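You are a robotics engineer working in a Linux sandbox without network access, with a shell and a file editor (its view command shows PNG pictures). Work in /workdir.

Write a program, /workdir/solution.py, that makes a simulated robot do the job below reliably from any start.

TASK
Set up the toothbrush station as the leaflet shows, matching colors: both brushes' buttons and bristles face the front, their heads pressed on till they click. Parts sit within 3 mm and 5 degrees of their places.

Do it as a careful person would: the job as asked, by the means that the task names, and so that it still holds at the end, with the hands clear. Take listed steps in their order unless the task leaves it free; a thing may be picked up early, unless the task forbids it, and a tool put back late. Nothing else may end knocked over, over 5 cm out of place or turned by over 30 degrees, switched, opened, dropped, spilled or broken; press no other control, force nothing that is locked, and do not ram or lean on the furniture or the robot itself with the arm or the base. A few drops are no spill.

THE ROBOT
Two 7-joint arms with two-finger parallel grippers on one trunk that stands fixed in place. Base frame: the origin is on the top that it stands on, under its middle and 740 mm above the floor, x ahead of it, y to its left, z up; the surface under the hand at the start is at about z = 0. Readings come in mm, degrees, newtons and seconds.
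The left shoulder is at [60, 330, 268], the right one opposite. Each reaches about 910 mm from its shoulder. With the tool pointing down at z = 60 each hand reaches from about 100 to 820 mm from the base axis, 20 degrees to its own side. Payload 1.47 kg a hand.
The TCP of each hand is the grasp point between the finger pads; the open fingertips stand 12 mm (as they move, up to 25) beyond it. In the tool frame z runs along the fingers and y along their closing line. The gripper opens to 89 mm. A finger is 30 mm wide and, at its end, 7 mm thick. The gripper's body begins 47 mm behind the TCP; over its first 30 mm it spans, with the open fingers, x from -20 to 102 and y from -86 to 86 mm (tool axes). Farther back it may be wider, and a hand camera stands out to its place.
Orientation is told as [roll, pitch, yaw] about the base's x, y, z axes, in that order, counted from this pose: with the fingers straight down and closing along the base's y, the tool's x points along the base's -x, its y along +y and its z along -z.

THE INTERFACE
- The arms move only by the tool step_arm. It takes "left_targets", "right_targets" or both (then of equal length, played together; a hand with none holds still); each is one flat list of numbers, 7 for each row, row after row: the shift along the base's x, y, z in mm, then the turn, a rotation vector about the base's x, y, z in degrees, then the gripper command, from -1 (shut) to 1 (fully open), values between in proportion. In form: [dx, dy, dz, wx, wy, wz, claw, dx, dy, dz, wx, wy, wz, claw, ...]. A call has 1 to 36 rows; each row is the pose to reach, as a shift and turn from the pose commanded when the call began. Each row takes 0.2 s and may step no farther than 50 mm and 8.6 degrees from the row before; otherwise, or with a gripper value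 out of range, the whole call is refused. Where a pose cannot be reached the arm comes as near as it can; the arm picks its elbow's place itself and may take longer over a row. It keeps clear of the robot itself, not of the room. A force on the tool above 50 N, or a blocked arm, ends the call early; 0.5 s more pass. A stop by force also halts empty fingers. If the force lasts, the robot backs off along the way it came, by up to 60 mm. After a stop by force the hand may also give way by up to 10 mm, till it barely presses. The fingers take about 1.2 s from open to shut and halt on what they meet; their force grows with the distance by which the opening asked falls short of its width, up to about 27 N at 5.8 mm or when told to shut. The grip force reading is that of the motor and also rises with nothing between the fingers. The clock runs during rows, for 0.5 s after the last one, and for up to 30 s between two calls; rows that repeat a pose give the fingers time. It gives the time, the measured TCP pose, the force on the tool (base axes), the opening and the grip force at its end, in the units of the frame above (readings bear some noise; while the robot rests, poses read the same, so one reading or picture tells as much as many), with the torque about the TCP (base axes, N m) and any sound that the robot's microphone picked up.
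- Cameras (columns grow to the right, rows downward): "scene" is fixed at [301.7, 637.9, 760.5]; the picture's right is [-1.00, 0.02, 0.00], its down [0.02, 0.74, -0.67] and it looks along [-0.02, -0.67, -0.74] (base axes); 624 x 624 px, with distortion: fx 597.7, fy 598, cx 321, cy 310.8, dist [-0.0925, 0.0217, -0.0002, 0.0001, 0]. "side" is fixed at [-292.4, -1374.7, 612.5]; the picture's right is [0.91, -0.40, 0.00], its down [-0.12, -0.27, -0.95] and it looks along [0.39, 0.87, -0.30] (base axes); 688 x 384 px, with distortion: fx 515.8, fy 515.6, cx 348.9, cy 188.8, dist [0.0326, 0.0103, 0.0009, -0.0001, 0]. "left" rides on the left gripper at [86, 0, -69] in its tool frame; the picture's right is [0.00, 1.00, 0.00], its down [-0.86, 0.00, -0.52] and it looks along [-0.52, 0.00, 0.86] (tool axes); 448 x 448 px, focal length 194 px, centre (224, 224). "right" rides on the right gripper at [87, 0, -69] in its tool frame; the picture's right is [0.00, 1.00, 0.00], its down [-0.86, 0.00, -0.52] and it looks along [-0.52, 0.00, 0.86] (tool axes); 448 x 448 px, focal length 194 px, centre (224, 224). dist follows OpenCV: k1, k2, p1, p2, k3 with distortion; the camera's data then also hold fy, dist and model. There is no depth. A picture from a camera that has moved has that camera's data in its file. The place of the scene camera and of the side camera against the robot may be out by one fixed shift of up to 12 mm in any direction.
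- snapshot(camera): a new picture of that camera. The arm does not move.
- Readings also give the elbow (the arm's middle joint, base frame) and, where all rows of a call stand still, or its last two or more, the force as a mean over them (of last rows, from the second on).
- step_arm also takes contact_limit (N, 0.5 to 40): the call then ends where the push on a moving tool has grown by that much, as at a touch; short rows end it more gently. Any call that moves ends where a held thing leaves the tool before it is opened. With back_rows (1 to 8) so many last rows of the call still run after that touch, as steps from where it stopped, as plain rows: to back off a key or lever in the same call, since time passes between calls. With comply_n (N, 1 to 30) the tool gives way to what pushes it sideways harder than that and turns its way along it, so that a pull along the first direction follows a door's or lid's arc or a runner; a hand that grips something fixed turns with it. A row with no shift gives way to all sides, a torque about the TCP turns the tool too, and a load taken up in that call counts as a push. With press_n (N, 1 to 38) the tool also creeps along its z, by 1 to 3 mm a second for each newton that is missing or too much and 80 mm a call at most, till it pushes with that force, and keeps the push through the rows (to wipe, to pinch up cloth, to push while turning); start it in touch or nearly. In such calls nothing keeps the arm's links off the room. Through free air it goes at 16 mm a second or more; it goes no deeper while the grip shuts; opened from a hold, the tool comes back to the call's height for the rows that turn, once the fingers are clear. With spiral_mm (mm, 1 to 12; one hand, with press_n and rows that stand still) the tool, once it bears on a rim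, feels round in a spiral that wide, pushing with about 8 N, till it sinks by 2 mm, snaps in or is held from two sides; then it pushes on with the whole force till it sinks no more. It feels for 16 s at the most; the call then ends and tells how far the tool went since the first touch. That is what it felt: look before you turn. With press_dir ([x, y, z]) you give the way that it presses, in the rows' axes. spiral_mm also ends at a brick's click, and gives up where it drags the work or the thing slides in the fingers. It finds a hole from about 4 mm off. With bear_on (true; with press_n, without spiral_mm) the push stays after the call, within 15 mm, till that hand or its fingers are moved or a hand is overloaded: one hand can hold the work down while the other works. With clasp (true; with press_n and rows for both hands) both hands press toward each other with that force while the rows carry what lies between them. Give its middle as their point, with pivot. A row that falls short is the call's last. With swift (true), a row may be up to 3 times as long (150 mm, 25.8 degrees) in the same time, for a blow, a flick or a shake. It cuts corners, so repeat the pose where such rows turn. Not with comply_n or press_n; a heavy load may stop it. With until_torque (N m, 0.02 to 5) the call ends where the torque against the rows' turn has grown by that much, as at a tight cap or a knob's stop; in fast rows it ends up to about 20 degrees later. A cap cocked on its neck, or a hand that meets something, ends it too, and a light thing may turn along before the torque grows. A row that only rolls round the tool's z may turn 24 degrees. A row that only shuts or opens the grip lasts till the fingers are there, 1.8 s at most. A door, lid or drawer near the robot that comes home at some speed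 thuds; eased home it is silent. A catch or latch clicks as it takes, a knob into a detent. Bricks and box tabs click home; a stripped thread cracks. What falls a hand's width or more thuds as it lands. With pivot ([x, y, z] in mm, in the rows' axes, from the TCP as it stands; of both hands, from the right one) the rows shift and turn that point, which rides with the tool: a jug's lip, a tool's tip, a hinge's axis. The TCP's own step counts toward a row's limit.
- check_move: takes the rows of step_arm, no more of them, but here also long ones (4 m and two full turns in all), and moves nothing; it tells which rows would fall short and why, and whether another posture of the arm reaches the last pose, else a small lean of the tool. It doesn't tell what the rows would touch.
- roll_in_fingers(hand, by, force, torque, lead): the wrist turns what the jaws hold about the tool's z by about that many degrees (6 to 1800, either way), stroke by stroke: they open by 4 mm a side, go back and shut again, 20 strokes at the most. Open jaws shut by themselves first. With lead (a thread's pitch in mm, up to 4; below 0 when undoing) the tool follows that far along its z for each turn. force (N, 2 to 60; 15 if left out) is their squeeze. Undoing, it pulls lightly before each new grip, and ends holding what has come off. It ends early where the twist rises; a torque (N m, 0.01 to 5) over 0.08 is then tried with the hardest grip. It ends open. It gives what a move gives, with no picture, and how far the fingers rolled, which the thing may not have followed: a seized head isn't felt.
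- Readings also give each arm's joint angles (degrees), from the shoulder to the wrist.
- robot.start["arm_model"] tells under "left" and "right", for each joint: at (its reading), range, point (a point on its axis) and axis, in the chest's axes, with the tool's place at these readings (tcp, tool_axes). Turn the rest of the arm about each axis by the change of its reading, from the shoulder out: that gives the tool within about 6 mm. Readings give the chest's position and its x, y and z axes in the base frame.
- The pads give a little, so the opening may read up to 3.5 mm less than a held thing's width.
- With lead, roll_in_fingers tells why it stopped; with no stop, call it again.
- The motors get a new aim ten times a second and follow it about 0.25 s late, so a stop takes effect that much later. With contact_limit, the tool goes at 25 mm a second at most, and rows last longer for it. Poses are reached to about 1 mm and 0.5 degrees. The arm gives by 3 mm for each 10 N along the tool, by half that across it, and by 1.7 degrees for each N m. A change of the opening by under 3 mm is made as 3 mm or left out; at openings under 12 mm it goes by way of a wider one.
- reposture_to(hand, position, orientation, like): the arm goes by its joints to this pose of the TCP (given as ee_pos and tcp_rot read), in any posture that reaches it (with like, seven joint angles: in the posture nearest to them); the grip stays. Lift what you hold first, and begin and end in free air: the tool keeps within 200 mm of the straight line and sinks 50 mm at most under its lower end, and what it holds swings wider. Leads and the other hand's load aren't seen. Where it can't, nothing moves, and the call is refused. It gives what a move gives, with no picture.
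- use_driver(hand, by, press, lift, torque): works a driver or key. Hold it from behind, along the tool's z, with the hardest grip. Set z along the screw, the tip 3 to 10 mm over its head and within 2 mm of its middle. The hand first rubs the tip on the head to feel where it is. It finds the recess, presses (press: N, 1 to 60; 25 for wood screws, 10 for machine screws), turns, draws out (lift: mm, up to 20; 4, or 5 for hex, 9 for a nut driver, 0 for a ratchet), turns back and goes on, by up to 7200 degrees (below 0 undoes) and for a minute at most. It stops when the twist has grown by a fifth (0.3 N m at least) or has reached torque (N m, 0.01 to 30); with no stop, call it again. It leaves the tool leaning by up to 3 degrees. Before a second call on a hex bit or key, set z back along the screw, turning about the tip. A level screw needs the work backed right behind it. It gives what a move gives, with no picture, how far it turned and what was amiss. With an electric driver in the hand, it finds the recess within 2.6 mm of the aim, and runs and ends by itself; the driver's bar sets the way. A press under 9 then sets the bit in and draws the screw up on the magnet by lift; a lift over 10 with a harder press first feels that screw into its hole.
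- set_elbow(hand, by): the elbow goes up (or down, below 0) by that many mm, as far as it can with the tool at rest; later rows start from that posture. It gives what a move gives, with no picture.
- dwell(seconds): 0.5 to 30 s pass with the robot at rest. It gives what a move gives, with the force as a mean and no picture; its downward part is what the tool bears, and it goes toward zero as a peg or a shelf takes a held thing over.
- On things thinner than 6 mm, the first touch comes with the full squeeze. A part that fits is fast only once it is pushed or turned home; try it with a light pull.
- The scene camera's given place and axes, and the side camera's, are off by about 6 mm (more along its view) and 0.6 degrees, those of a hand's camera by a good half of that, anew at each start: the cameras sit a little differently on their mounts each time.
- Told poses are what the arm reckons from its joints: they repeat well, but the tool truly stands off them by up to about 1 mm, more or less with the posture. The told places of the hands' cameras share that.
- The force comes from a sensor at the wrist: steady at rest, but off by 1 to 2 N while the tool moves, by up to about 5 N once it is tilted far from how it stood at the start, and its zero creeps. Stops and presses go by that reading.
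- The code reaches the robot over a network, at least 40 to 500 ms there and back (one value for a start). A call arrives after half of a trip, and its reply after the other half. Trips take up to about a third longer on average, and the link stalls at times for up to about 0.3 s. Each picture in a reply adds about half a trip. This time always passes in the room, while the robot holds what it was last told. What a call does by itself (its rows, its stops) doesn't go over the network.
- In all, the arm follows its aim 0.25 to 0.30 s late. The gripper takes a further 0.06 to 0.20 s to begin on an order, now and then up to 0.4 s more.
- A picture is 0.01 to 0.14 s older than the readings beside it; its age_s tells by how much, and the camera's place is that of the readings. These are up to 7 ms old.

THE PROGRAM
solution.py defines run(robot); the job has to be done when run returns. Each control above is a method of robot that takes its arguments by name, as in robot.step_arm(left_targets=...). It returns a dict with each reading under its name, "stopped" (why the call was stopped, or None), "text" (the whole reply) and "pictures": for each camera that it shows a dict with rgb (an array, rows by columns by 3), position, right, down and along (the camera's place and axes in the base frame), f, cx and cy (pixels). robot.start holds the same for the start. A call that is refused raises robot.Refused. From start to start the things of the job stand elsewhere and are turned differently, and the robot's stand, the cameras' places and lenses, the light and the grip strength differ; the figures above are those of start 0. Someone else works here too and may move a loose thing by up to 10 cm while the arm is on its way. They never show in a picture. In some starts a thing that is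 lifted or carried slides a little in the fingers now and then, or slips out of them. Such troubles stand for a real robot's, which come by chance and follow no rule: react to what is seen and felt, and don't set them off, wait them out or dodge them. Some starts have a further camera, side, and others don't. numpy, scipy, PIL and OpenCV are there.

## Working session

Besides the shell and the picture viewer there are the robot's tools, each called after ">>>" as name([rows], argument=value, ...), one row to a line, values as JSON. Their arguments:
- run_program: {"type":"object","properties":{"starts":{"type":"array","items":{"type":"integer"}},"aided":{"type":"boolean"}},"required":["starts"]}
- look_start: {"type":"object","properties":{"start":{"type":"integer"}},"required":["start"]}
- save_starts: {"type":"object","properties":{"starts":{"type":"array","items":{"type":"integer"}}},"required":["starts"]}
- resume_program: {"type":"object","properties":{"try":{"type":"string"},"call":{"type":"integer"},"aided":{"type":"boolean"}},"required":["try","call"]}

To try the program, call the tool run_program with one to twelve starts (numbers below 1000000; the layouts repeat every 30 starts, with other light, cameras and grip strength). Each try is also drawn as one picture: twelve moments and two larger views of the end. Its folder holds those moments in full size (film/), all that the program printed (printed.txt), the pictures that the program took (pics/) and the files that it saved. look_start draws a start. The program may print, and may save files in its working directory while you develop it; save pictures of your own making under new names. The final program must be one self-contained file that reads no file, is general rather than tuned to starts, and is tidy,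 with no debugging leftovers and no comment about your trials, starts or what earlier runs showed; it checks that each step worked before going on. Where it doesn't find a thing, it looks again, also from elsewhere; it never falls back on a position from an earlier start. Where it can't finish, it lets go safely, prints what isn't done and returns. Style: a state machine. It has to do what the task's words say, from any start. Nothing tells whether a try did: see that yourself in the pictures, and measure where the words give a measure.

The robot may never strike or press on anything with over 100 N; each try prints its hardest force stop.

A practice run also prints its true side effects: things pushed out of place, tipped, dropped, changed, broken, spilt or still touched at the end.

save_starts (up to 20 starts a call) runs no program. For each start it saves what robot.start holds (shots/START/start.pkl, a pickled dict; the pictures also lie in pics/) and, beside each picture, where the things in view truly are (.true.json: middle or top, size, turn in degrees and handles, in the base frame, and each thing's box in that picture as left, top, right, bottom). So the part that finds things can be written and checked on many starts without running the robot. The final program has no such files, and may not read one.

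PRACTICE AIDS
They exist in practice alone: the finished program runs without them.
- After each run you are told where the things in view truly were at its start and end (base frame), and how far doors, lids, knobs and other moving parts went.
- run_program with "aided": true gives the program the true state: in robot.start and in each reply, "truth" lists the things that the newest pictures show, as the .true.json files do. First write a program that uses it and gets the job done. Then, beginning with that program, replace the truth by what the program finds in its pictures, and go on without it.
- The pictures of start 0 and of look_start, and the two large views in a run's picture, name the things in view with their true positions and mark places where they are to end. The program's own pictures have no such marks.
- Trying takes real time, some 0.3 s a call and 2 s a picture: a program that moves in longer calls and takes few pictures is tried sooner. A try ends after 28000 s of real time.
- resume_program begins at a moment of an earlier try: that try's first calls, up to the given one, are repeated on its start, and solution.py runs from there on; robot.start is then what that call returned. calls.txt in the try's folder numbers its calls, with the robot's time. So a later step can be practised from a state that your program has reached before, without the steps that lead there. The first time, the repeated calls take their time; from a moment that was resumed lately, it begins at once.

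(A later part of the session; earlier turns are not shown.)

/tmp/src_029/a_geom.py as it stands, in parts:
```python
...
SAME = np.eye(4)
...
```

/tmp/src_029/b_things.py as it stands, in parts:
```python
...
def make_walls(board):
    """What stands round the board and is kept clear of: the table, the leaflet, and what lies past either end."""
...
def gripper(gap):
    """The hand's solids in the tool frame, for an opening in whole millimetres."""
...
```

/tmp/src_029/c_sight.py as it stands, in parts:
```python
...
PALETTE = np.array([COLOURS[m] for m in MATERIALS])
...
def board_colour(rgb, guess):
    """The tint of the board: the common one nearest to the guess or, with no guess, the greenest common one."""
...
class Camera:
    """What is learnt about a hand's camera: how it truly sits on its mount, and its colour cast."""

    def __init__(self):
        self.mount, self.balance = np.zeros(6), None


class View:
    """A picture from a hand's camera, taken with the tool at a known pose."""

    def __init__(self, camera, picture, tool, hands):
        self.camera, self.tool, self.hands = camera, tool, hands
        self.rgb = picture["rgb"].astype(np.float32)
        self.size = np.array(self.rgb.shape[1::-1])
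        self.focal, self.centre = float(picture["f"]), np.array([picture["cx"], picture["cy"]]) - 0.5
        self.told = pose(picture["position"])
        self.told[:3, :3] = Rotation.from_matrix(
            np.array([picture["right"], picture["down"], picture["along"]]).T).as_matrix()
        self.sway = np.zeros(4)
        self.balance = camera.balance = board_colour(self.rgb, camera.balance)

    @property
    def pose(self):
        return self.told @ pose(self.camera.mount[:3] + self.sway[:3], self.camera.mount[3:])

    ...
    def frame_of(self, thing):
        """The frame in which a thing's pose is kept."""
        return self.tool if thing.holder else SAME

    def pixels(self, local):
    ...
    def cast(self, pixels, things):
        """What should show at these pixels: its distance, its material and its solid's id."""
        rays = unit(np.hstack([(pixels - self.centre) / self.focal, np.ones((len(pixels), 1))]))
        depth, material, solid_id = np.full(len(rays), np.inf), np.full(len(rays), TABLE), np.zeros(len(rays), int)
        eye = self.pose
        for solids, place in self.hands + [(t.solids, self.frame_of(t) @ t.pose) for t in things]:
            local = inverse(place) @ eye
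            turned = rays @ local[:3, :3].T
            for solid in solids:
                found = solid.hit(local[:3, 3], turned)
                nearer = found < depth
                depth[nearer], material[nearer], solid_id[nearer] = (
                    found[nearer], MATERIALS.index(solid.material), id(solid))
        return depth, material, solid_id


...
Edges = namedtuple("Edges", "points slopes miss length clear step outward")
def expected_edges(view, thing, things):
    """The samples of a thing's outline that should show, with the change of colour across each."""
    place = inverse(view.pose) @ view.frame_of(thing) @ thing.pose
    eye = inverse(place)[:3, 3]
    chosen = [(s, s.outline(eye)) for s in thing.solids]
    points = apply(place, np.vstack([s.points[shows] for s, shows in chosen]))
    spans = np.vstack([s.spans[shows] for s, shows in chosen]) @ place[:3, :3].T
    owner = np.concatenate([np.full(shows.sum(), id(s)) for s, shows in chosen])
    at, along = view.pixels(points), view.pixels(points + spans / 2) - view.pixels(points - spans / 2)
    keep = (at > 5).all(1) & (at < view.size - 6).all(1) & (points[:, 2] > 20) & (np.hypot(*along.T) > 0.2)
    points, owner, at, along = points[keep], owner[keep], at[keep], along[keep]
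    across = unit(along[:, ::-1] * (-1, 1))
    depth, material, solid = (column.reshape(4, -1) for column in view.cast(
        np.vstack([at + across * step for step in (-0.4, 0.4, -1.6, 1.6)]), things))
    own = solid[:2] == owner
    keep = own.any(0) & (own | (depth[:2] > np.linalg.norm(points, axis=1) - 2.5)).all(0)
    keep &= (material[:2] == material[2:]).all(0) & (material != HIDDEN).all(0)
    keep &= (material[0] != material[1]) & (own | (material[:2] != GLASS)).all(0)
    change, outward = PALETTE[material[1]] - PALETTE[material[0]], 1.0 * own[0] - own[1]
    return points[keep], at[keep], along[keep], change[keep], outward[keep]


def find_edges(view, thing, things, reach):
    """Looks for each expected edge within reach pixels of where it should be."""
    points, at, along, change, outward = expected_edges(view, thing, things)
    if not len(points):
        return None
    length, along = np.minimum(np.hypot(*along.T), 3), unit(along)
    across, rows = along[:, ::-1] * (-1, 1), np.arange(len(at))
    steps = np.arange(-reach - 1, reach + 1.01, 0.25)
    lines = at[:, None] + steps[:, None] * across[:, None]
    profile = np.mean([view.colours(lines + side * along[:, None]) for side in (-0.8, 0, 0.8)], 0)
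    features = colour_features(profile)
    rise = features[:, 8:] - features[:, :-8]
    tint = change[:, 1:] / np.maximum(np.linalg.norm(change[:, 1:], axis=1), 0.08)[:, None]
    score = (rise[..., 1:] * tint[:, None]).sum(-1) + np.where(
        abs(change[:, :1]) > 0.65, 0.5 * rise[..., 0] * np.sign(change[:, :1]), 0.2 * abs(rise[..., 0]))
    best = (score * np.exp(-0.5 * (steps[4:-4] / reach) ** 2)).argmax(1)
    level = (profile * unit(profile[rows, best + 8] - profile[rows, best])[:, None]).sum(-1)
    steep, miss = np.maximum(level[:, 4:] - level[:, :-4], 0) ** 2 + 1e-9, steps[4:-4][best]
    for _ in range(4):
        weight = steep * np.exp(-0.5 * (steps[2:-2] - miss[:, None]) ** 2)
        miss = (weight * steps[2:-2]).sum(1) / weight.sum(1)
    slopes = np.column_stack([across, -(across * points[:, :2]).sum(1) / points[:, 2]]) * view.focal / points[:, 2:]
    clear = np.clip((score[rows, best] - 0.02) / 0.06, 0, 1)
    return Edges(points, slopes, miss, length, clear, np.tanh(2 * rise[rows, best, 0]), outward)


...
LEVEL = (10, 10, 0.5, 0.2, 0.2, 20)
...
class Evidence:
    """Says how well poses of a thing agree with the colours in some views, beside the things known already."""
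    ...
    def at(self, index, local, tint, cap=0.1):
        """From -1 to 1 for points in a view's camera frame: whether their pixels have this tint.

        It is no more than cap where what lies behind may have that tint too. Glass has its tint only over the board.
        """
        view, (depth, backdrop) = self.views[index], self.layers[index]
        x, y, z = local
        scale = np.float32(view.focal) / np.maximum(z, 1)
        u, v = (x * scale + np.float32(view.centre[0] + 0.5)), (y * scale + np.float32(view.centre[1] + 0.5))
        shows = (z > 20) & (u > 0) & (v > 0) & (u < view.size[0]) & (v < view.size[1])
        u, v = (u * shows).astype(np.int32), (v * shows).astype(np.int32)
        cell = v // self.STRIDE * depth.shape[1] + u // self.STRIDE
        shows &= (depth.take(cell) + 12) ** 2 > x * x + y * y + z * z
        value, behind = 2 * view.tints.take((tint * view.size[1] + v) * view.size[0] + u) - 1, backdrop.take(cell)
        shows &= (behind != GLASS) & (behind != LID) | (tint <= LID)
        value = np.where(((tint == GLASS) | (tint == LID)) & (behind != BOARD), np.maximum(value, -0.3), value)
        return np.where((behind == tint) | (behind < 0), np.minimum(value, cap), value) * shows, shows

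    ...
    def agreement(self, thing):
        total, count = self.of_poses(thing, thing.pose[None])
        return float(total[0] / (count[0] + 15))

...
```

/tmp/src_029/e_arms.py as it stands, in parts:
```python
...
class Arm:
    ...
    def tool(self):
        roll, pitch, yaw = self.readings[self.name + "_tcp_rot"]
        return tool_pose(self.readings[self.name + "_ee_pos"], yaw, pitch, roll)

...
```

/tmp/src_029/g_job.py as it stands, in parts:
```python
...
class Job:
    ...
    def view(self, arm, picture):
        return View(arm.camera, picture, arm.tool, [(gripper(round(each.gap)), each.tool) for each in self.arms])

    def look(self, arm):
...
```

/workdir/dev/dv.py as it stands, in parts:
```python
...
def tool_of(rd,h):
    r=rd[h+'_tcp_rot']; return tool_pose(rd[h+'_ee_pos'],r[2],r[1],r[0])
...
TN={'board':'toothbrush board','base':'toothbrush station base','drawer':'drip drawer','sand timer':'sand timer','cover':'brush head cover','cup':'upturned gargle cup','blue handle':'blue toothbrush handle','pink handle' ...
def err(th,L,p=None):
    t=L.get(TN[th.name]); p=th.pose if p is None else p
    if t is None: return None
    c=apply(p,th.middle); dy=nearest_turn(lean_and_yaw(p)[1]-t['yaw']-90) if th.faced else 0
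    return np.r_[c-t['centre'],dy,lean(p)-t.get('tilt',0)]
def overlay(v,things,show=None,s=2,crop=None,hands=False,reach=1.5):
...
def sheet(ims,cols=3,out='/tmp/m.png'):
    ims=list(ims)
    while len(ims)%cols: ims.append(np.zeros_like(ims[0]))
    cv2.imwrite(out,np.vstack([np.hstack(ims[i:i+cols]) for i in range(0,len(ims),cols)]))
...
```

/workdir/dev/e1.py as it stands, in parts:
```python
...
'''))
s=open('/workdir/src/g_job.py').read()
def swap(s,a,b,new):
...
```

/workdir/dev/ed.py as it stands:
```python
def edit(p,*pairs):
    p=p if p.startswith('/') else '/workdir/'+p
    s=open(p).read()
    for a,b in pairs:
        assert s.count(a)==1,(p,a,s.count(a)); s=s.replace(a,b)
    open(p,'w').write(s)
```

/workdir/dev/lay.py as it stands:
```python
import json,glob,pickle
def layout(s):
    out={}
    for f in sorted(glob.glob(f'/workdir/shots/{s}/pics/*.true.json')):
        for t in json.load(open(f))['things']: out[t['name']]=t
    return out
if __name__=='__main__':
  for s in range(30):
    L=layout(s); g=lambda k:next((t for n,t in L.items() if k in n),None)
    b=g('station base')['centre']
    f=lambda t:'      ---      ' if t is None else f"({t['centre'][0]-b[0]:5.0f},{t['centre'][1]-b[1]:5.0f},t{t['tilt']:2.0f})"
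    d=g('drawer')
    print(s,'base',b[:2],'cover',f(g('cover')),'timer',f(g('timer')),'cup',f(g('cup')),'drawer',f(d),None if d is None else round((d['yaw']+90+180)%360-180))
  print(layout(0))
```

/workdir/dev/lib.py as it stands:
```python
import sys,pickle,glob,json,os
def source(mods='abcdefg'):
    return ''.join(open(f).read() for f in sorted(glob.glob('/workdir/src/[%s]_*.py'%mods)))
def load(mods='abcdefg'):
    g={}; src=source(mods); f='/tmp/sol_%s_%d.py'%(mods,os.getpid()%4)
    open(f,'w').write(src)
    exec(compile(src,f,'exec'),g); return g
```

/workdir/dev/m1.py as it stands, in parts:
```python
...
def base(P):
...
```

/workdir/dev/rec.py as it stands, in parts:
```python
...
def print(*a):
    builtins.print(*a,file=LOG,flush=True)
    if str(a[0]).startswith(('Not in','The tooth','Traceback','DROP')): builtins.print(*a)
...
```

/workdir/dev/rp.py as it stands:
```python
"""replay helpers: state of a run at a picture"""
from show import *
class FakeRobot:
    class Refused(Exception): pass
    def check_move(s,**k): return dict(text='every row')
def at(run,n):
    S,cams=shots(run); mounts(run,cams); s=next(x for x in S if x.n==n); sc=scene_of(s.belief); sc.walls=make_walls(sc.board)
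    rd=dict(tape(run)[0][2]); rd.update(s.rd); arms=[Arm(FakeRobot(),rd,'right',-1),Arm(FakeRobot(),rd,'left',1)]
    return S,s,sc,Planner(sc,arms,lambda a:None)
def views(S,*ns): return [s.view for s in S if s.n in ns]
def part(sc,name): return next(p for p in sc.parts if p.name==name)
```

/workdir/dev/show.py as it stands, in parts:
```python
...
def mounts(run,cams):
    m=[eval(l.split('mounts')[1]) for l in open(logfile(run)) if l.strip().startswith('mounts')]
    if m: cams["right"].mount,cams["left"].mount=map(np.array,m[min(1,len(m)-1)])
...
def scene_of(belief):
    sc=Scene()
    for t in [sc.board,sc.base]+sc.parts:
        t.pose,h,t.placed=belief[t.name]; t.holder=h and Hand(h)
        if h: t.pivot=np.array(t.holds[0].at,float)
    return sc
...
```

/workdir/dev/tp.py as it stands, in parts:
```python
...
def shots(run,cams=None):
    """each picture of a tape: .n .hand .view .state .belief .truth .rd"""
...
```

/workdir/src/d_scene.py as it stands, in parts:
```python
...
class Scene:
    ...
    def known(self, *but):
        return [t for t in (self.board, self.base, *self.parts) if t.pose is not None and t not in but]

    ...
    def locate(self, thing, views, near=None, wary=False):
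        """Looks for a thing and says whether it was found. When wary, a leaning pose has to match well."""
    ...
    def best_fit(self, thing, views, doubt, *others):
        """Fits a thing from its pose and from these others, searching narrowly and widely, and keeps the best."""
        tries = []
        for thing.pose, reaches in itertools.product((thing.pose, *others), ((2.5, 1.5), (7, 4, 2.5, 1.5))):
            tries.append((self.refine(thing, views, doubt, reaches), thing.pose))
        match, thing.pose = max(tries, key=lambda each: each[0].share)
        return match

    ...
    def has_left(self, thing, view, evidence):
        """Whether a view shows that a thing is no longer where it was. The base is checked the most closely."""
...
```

View /tmp/m.png

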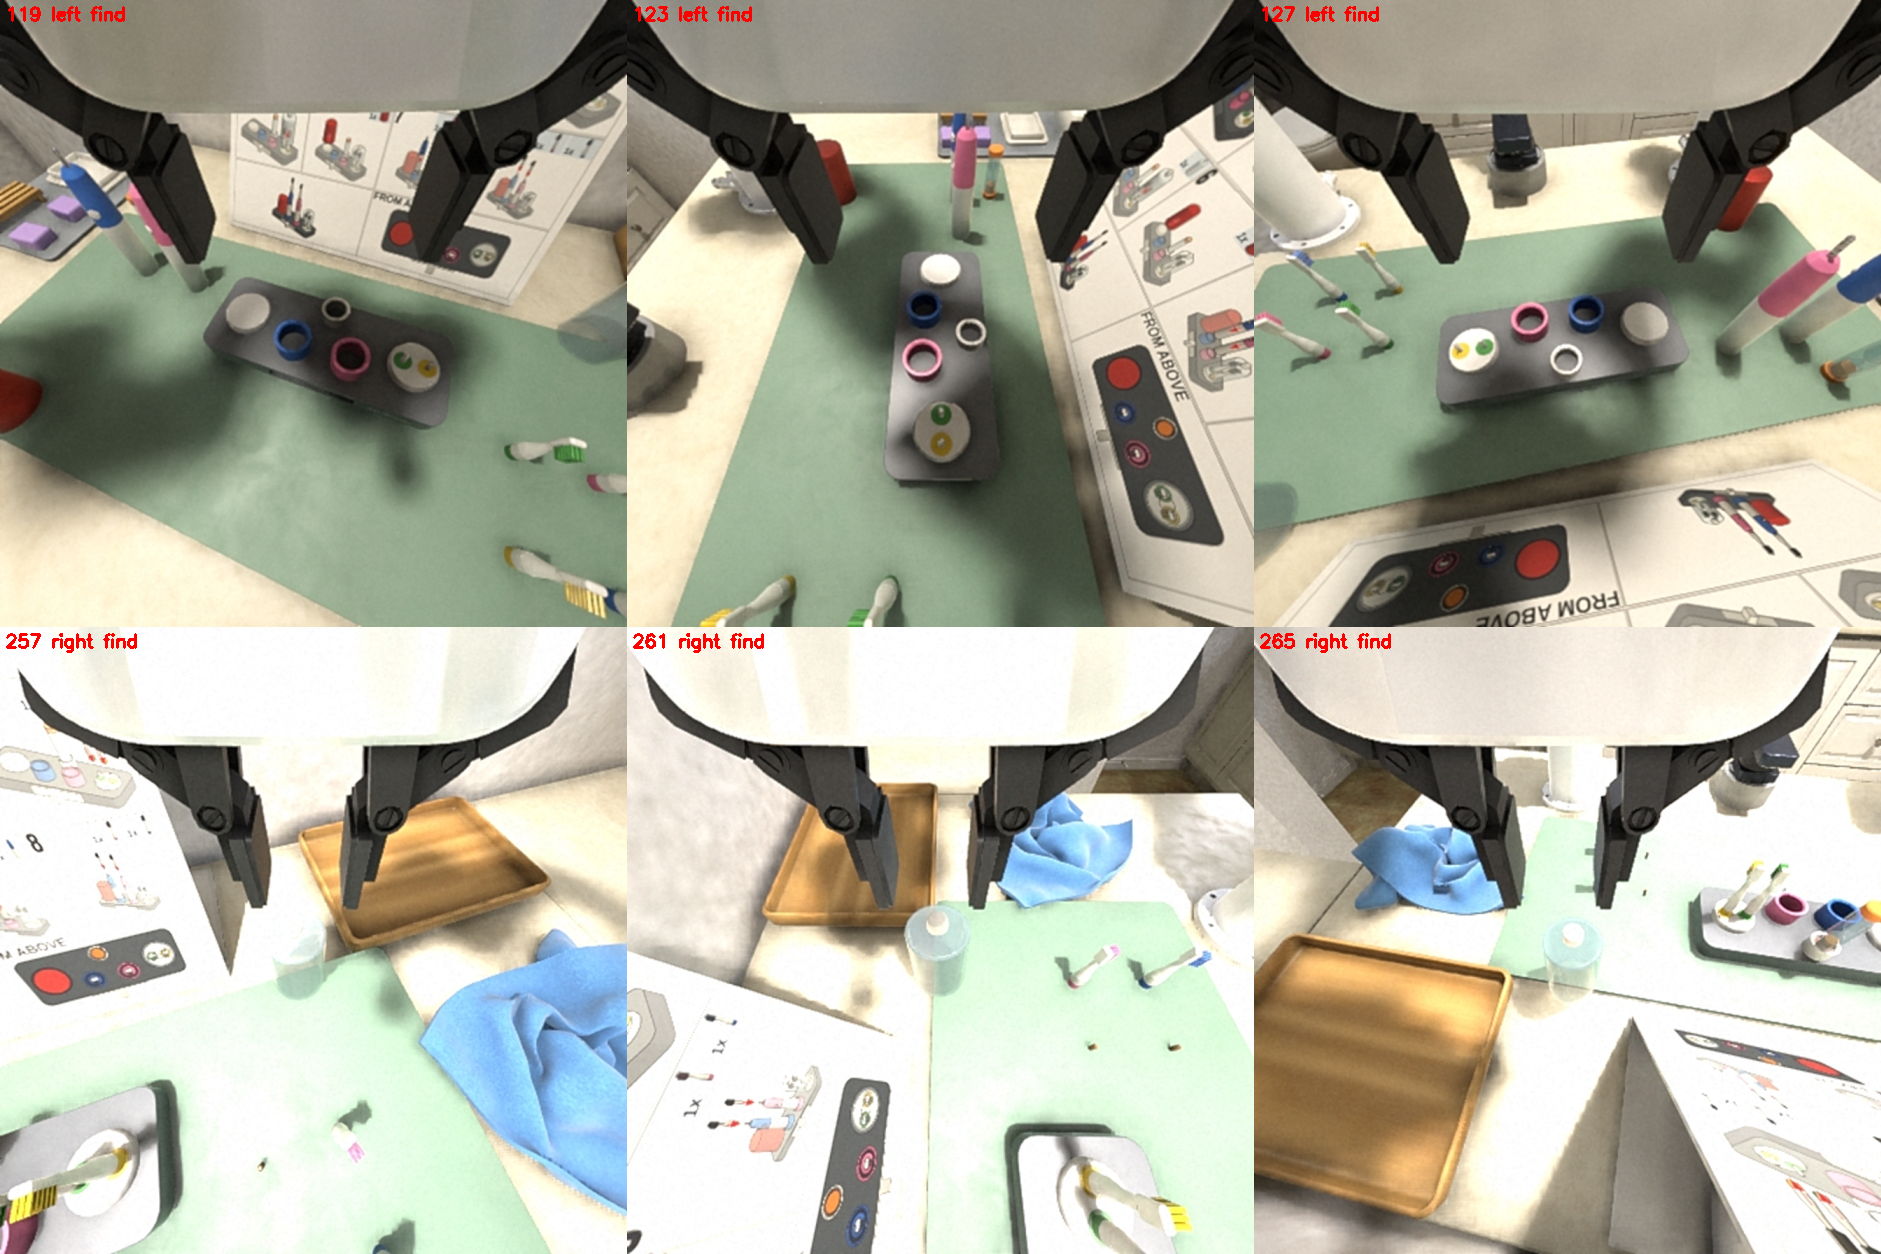

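```bash
cd /workdir/dev; export OMP_NUM_THREADS=1; cat dv.py; cat ev_gone.py ev_find.py; grep -n "hands\|View(" *.py | grep -v "^e[0-9]\|^t[0-9]" | head
```

```text
"""dev helpers: views from saved data, overlays, truth poses"""
import sys,time,pickle,json; sys.path.insert(0,'/workdir/dev')
from lib import *
from lay import layout
G=load(); globals().update(G)
def tool_of(rd,h):
    r=rd[h+'_tcp_rot']; return tool_pose(rd[h+'_ee_pos'],r[2],r[1],r[0])
def mkview(cams,h,pic,rd):
    return View(cams[h],pic,tool_of(rd,h),[(gripper(int(round(rd[k+'_finger_gap']))),tool_of(rd,k)) for k in('left','right')])
def start_views(s,cams):
    st=pickle.load(open(f'/workdir/shots/{s}/start.pkl','rb'))
    return [mkview(cams,h,st['pictures'][h],st) for h in('left','right')]
TN={'board':'toothbrush board','base':'toothbrush station base','drawer':'drip drawer','sand timer':'sand timer','cover':'brush head cover','cup':'upturned gargle cup','blue handle':'blue toothbrush handle','pink handle':'pink toothbrush handle',**{c+' head':c+' brush head' for c in('green','yellow','blue','pink')}}
def err(th,L,p=None):
    t=L.get(TN[th.name]); p=th.pose if p is None else p
    if t is None: return None
    c=apply(p,th.middle); dy=nearest_turn(lean_and_yaw(p)[1]-t['yaw']-90) if th.faced else 0
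    return np.r_[c-t['centre'],dy,lean(p)-t.get('tilt',0)]
def overlay(v,things,show=None,s=2,crop=None,hands=False,reach=1.5):
    im=cv2.resize(v.rgb[...,::-1].astype(np.uint8),None,fx=s,fy=s,interpolation=cv2.INTER_CUBIC)
    def dot(u,c): cv2.circle(im,tuple(np.round(((u+.5)*s-.5)*4).astype(int)),3,c,-1,cv2.LINE_AA,2)
    for th in (show or things):
        e=find_edges(v,th,things,reach)
        if e is None: continue
        for u,m,c,st in zip(v.pixels(e.points),e.miss,e.clear,e.step): dot(u,(255,200,0) if c<.4 else (0,255,0) if abs(m-v.sway[3]*st)<.9 else (0,0,255))
    if hands:
        for sol,pl in v.hands:
            for so in sol:
                loc=apply(inverse(v.pose)@pl,so.rings)
                if (loc[...,2]>10).all():
                    u=((v.pixels(loc)+.5)*s-.5).astype(np.int32); cv2.polylines(im,[np.ascontiguousarray(q) for q in list(u)+list(u.transpose(1,0,2))],True,(0,255,255),1)
    if crop is not None: im=im[crop[1]*s:crop[3]*s,crop[0]*s:crop[2]*s]
    return np.ascontiguousarray(im[::-1,::-1])
def sheet(ims,cols=3,out='/tmp/m.png'):
    ims=list(ims)
    while len(ims)%cols: ims.append(np.zeros_like(ims[0]))
    cv2.imwrite(out,np.vstack([np.hstack(ims[i:i+cols]) for i in range(0,len(ims),cols)]))
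np.set_printoptions(precision=1,suppress=True,linewidth=200)
def true_things(L):
    board=make_board(); base=make_base(); parts=make_parts(base); out=[]
    for th in [board,base]+parts:
        t=L.get(TN[th.name])
        if t is None or (t.get('tilt',0)>3 and th.name!='drawer'): continue
        R=spin(Z,t['yaw']+90); th.pose=pose(np.array(t['centre'])-apply(R,th.middle))@R
        if th is board: th.pose[2,3]=8
        out.append(th)
    return out
"""false alarms and detections of has_left on the tapes"""
from show import *
def good(sc,s):
    ok={}
    for t in sc.known(sc.board):
        tt=s.truth.get(TN[t.name])
        if tt is None or t.holder: continue
        ok[t]=np.linalg.norm(t.centre-tt['centre'])<(3 if t is sc.base else 4.5)
    return ok
rng=np.random.default_rng(0); fa=[];det=Counter();tot=Counter();n=0; B=[]
for run in sys.argv[1:]:
    S,cams=shots(run); mounts(run,cams); seen=[]
    for s in S:
        if not s.belief or s.state=='survey' or s.belief['base'][0] is None: continue
        key=(s.hand,s.state,*np.round(s.view.tool[:3,3]/15))
        if key in seen: continue
        seen.append(key)
        sc=scene_of(s.belief); v=s.view
        tt=s.truth[TN['base']]
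        if np.linalg.norm(sc.base.centre-tt['centre'])>2.5:
            p0=sc.base.pose; sc.base.pose=pose(np.array(tt['centre'])-(0,0,25))@spin(Z,tt['yaw']+90)
        ok=good(sc,s); ev=Evidence([v],sc.known()); n+=1
        for t,g in ok.items():
            if not g: continue
            if t is sc.base:
                p0=t.pose; m=sc.best_fit(t,[v],LEVEL); B.append((m.share,m.length,distance(p0,t.pose),angle_between(p0,t.pose),run[4:],s.n,s.state)); t.pose=p0
            if sc.has_left(t,v,ev): fa.append((run[4:],s.n,s.state,t.name))
            near=np.linalg.norm(t.centre[:2]-v.tool[:2,3])
            if near<(45 if t is not sc.base else 150) and s.state in('approach','align'):
                for d in (6,15,30,70):
                    a=rng.uniform(0,6.3); p0=t.pose; t.pose=pose(d*np.array([np.cos(a),np.sin(a),0]))@p0
                    k=(t.name.split()[-1],d); tot[k]+=1; det[k]+=sc.has_left(t,v,Evidence([v],sc.known())); t.pose=p0
print(n,'views; false alarms',fa)
print(' '.join(f'{k[0]}{k[1]}:{det[k]}/{tot[k]}' for k in sorted(tot)))
print('low',[('%.2f/%.0f'%b[:2],*b[4:]) for b in sorted(B) if b[1]>150][:8])
print('shift',[('%.1f %.1f %.2f/%.0f'%(*b[2:4],*b[:2]),*b[4:]) for b in sorted(B,key=lambda b:-b[2]) if b[1]>400][:8])
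"""scores of true and false finds on the find/survey view groups"""
from show import *
def best(sc,thing,views,area):
    ev=Evidence(views,sc.known(thing)); out=[]
    for batch in sc.guesses(thing,ev,area):
        for floor,thing.pose in batch:
            m=sc.settle(thing,views,floor); out.append((m.share+ev.agreement(thing),m.share,m.length,thing.pose))
        if max(o[0] for o in out)>1.2: break
    return max([o for o in out if o[1]>.42 and o[2]>40],key=lambda o:o[0],default=None)
T={};F=[]
for run in sys.argv[1:]:
    S,cams=shots(run); mounts(run,cams); groups=[]; seen=[]
    for a,s in zip(S,S[1:]):
        if s.state=='find':
            if a.state!='find' or s.n-a.n>3: groups.append([])
            groups[-1].append(s)
    for g in groups:
        s=g[-1]; key=(s.hand,*np.round(s.view.tool[:2,3]/40))
        if key in seen or len(g)<2: continue
        seen.append(key); sc=scene_of(s.belief); views=[x.view for x in g]; c=np.mean([v.tool[:3,3] for v in views],0)
        tt=s.truth[TN['base']]; sc.base.pose=pose(np.array(tt['centre'])-(0,0,25))@spin(Z,tt['yaw']+90)
        for t in [sc.base]+sc.parts:
            if t.holder: continue
            p0=t.pose; t.pose=None; tc=np.array(s.truth[TN[t.name]]['centre']); o=best(sc,t,views,square(c,200)); t.pose=p0
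            inside=(abs(tc-c)[:2]<170).all()
            if o and np.linalg.norm(apply(o[3],t.middle)-tc)<8: T.setdefault(t.name,[]).append('%.2f/%.2f'%o[:2])
            elif o: F.append((run[4:],s.n,t.name,'%.2f/%.2f/%.0f'%o[:3],'lean %.0f'%lean(o[3]),'off %.0f'%np.linalg.norm(apply(o[3],t.middle)-tc),'IN' if inside else ''))
            elif inside: T.setdefault(t.name,[]).append('MISS%s#%d'%(run[9:],s.n))
for k,v in T.items(): print(k,' '.join(sorted(v)))
for f in F: print(*f)
dv.py:9:    return View(cams[h],pic,tool_of(rd,h),[(gripper(int(round(rd[k+'_finger_gap']))),tool_of(rd,k)) for k in('left','right')])
dv.py:19:def overlay(v,things,show=None,s=2,crop=None,hands=False,reach=1.5):
dv.py:26:    if hands:
dv.py:27:        for sol,pl in v.hands:
```

```bash
cd /workdir/dev; export OMP_NUM_THREADS=1; cat > p.py <<'EOF'
from ed import edit
edit('src/c_sight.py',
('''    """What is learnt about a hand's camera: how it truly sits on its mount, and its colour cast."""

    def __init__(self):
        self.mount, self.balance = np.zeros(6), None
''','''    """What is learnt about a hand's camera: how it truly sits on its mount, its colour cast and its exposure."""

    def __init__(self):
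        self.mount, self.balance, self.burnt_shares = np.zeros(6), None, []

    @property
    def is_dazzled(self):
        """Whether much of its pictures is burnt out."""
        return bool(np.mean(self.burnt_shares) > 0.15)
'''),
('''    """A picture from a hand's camera, taken with the tool at a known pose."""
''','''    """A picture from a hand's camera, taken with the tool at a known pose.

    Hands gives each hand's solids and tool pose by its name. Where a dazzled camera is at its limit, it tells little.
    """
'''),
('''        self.balance = camera.balance = board_colour(self.rgb, camera.balance)
''','''        self.balance = camera.balance = board_colour(self.rgb, camera.balance)
        camera.burnt_shares.append((self.rgb.min(-1) > 248).mean())
        self.burnt = (cv2.blur(self.rgb.max(-1), (3, 3)) > 248) & camera.is_dazzled
'''),
('''        return self.tool if thing.holder else SAME
''','''        return self.hands[thing.holder.name][1] if thing.holder else SAME
'''),
('''        for solids, place in self.hands + [(t.solids, self.frame_of(t) @ t.pose) for t in things]:
''','''        for solids, place in *self.hands.values(), *((t.solids, self.frame_of(t) @ t.pose) for t in things):
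'''),
('''    """The samples of a thing's outline that should show, with the change of colour across each."""
''','''    """The samples of a thing's outline that should show, the change of colour across each, and which are burnt."""
'''),
('''    return points[keep], at[keep], along[keep], change[keep], outward[keep]
''','''    burnt = view.burnt[tuple(at.round().astype(int).T[::-1])] & (PALETTE[material, 0] > -0.3).all(0)
    return points[keep], at[keep], along[keep], change[keep], outward[keep], burnt[keep]
'''),
('''    points, at, along, change, outward = expected_edges(view, thing, things)
''','''    points, at, along, change, outward, burnt = expected_edges(view, thing, things)
'''),
('''    return Edges(points, slopes, miss, length, clear,''','''    length *= np.where(burnt, np.maximum(clear, 0.2), 1)
    return Edges(points, slopes, miss, length, clear,'''),
('''        shows &= (depth.take(cell) + 12) ** 2 > x * x + y * y + z * z
''','''        shows &= ((depth.take(cell) + 12) ** 2 > x * x + y * y + z * z) & ~view.burnt.take(v * view.size[0] + u)
'''))
edit('src/g_job.py',
('''        return View(arm.camera, picture, arm.tool, [(gripper(round(each.gap)), each.tool) for each in self.arms])
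''','''        hands = {each.name: (gripper(round(each.gap)), each.tool) for each in self.arms}
        return View(arm.camera, picture, arm.tool, hands)
'''))
edit('dev/dv.py',("[(gripper(int(round(rd[k+'_finger_gap']))),tool_of(rd,k)) for k in('left','right')]","{k:(gripper(int(round(rd[k+'_finger_gap']))),tool_of(rd,k)) for k in('left','right')}"),("in v.hands:","in v.hands.values():"))
EOF
python p.py; cat > t.py <<'EOF'
from rp import *
run='029_start165'
S,cams=shots(run); mounts(run,cams)
T={}
for s in S:
    if s.hand!='right' or not s.belief or s.state=='survey' or s.n<40: continue
    sc=scene_of(s.belief); sc.walls=make_walls(sc.board)
    ref=scene_of(next(x for x in S if x.n==(42 if s.n<166 else 253)).belief)
    for t,r in zip([sc.base]+sc.parts,[ref.base]+ref.parts):
        if t.pose is None and np.linalg.norm(r.centre-s.truth[TN[t.name]]['centre'])<4: t.pose=r.pose
    ev=Evidence([s.view],sc.known()); out=[]
    for t in sc.known(sc.board):
        if t.holder or np.linalg.norm(t.centre-s.truth[TN[t.name]]['centre'])>4: continue
        if sc.has_left(t,s.view,ev): p=t.pose; m=sc.best_fit(t,[s.view],LEVEL); t.pose=p; out.append(f'LEFT {t.name} {m.share:.2f}/{m.length:.0f}')
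        if s.state in('approach','verify') and np.linalg.norm((t.centre-s.view.tool[:3,3])[:2])<30 and t is not sc.base:
            p=t.pose; m=sc.best_fit(t,[s.view],LEVEL); out.append(f'{t.name} {m.share:.2f}/{m.length:.0f} agr {Evidence([s.view],sc.known(t)).agreement(t):.2f} err {err(t,s.truth)}'); t.pose=p
    if out: print(s.n,s.state,out)
print('--- finds')
for ns,name,near in [((46,50,54),'drawer',1),((63,67,71),'drawer',1),((119,123,127),'base',1),((174,178,182),'drawer',1),((257,261,265),'cover',1),((257,261,265),'base',1),((269,273,277),'base',1),((281,285,289,293,298,302,306,310),'cover',0),((281,285,289,293,298,302,306,310),'sand timer',0),((315,319,323),'sand timer',1),((327,332,337,342,347,351,355,359),'cover',0),((327,332,337,342,347,351,355,359),'sand timer',0)]:
    s=next(x for x in S if x.n==ns[-1]); sc=scene_of(s.belief); sc.walls=make_walls(sc.board)
    if sc.base.pose is None: sc.base.pose=ref.base.pose
    t=sc.base if name=='base' else part(sc,name); t.pose=None; c=np.array(s.truth[TN[name]]['centre']); notes=[]
    refine=sc.refine
    def r2(th,*a,**k):
        m=refine(th,*a,**k); notes.append((round(m.share,2),round(m.length),round(Evidence(a[0],sc.known(th)).agreement(th),2),round(np.linalg.norm(th.centre-c)))); return m
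    sc.refine=r2
    ok=sc.locate(t,views(S,*ns),c if near else None,True)
    print(ns,name,ok,ok and err(t,s.truth),sorted(notes,key=lambda n:-n[0])[:4])
EOF
python t.py 2>&1 | sed 's/np.float64//g'
```

```text
75 find ['LEFT base 0.72/769']
114 align ['LEFT base 0.36/299']
227 approach ['yellow head 0.93/160 agr 0.39 err [-0.7 -0.7 -1.1 -3.3  0. ]']
229 approach ['yellow head 0.88/220 agr 0.44 err [-0.6 -0.8 -1.1 -5.3  0.2]']
237 verify ['yellow head 0.93/151 agr 0.33 err [-0.4 -1.2 -1.2 -2.5  0.1]']
240 approach ['green head 0.92/160 agr 0.43 err [-1.  -1.1 -1.5 -2.3  0.1]']
242 approach ['green head 0.93/200 agr 0.30 err [-0.8 -1.2 -1.5  0.4  0.3]']
250 verify ['yellow head 0.90/90 agr 0.31 err [-0.2 -1.5 -1.1  0.4  0.7]', 'green head 0.88/98 agr 0.25 err [-0.4 -0.9 -1.2  1.   0.3]']
253 approach ['cover 0.37/161 agr -0.06 err [-1.3 -0.9 -1.5  0.   0.3]']
265 find ['LEFT base 0.40/482']
323 find ['LEFT base 0.39/747']
--- finds
(46, 50, 54) drawer True [ 0.5 -1.1 -0.5 -0.7  0. ] [((0.71), 929, 0.78, 2), ((0.71), 956, 0.79, 1), ((0.6), 1066, 0.44, 20), ((0.52), 977, 0.46, 21)]
(63, 67, 71) drawer True [ 0.9 -1.3 -0.6 -0.8  0. ] [((0.73), 882, 0.8, 3), ((0.71), 895, 0.81, 2), ((0.55), 1056, 0.32, 22), ((0.33), 1143, 0.6, 16)]
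(119, 123, 127) base True [-0.6  0.  -0.4 -0.1  0.1] [((0.89), 2927, 0.53, 1), ((0.89), 2924, 0.53, 1)]
(174, 178, 182) drawer True [-1.7 -0.4  0.6  0.2  2.5] [((0.63), 1570, 0.44, 2), ((0.61), 1315, 0.21, 20), ((0.59), 1063, 0.16, 19), ((0.54), 1517, 0.25, 3)]
(257, 261, 265) cover True [-1.1 -0.4 -1.3  0.   0. ] [((0.53), 553, 0.1, 1), ((0.52), 546, 0.11, 2), ((0.22), 527, 0.15, 21), ((0.17), 191, 0.04, 85)]
(257, 261, 265) base False False [((0.12), 1315, 0.21, 3), ((0.09), 1581, 0.24, 55)]
(269, 273, 277) base True [-0.5 -1.4 -0.1 -0.2  0.2] [((0.69), 2288, 0.42, 2), ((0.47), 2221, 0.41, 2)]
(281, 285, 289, 293, 298, 302, 306, 310) cover False False [((0.36), 476, -0.2, 8), ((0.36), 522, -0.17, 3), ((0.29), 740, -0.01, 12), ((0.12), 498, -0.01, 35)]
(281, 285, 289, 293, 298, 302, 306, 310) sand timer True [ 0.   0.1 -0.6  0.   0.2] [((0.78), 900, 0.14, 1), ((0.77), 903, 0.12, 1), ((0.21), 396, 0.13, 351)]
(315, 319, 323) sand timer True [-0.2 -0.7 -0.6  0.   0.1] [((0.84), 257, 0.02, 2), ((0.84), 257, 0.02, 2), ((0.84), 257, 0.03, 2), ((0.84), 264, 0.01, 1)]
(327, 332, 337, 342, 347, 351, 355, 359) cover False False [((0.36), 515, -0.24, 7), ((0.33), 499, -0.19, 2), ((0.3), 727, -0.01, 12), ((0.29), 687, -0.0, 11)]
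(327, 332, 337, 342, 347, 351, 355, 359) sand timer True [ 0.1  0.5 -0.5  0.   0.1] [((0.79), 899, 0.13, 1), ((0.77), 896, 0.13, 1), ((0.16), 305, 0.18, 402), ((0.14), 305, 0.13, 400)]
```

```bash
cd /workdir/dev; export OMP_NUM_THREADS=1; cat > t.py <<'EOF'
from rp import *
run='029_start165'
S,cams=shots(run); mounts(run,cams); ims=[]
for n,m in ((114,108),(265,253),(323,253),(75,42)):
    s=next(x for x in S if x.n==n); sc=scene_of(s.belief); ref=scene_of(next(x for x in S if x.n==m).belief)
    sc.base.pose=ref.base.pose; print(sc.best_fit(sc.base,[s.view],LEVEL),err(sc.base,s.truth))
    ims.append(overlay(s.view,sc.known(),[sc.base]))
sheet(ims,2)
EOF
python t.py
```

```text
Match(share=np.float64(0.36128183317246854), length=np.float64(298.9150976829404)) [ 0.5 -1.6 -0.8  0.4  0.2]
Match(share=np.float64(0.4014684075500749), length=np.float64(482.40948894904)) [ 3.2  0.5 -0.9 -0.3  0.2]
Match(share=np.float64(0.38615051628989894), length=np.float64(797.3010587759316)) [ 1.4 -2.2 -0.8 -2.2  0.2]
Match(share=np.float64(0.7239334963588971), length=np.float64(769.2540655287289)) [-0.1  1.1 -1.3  0.1  0.5]
```

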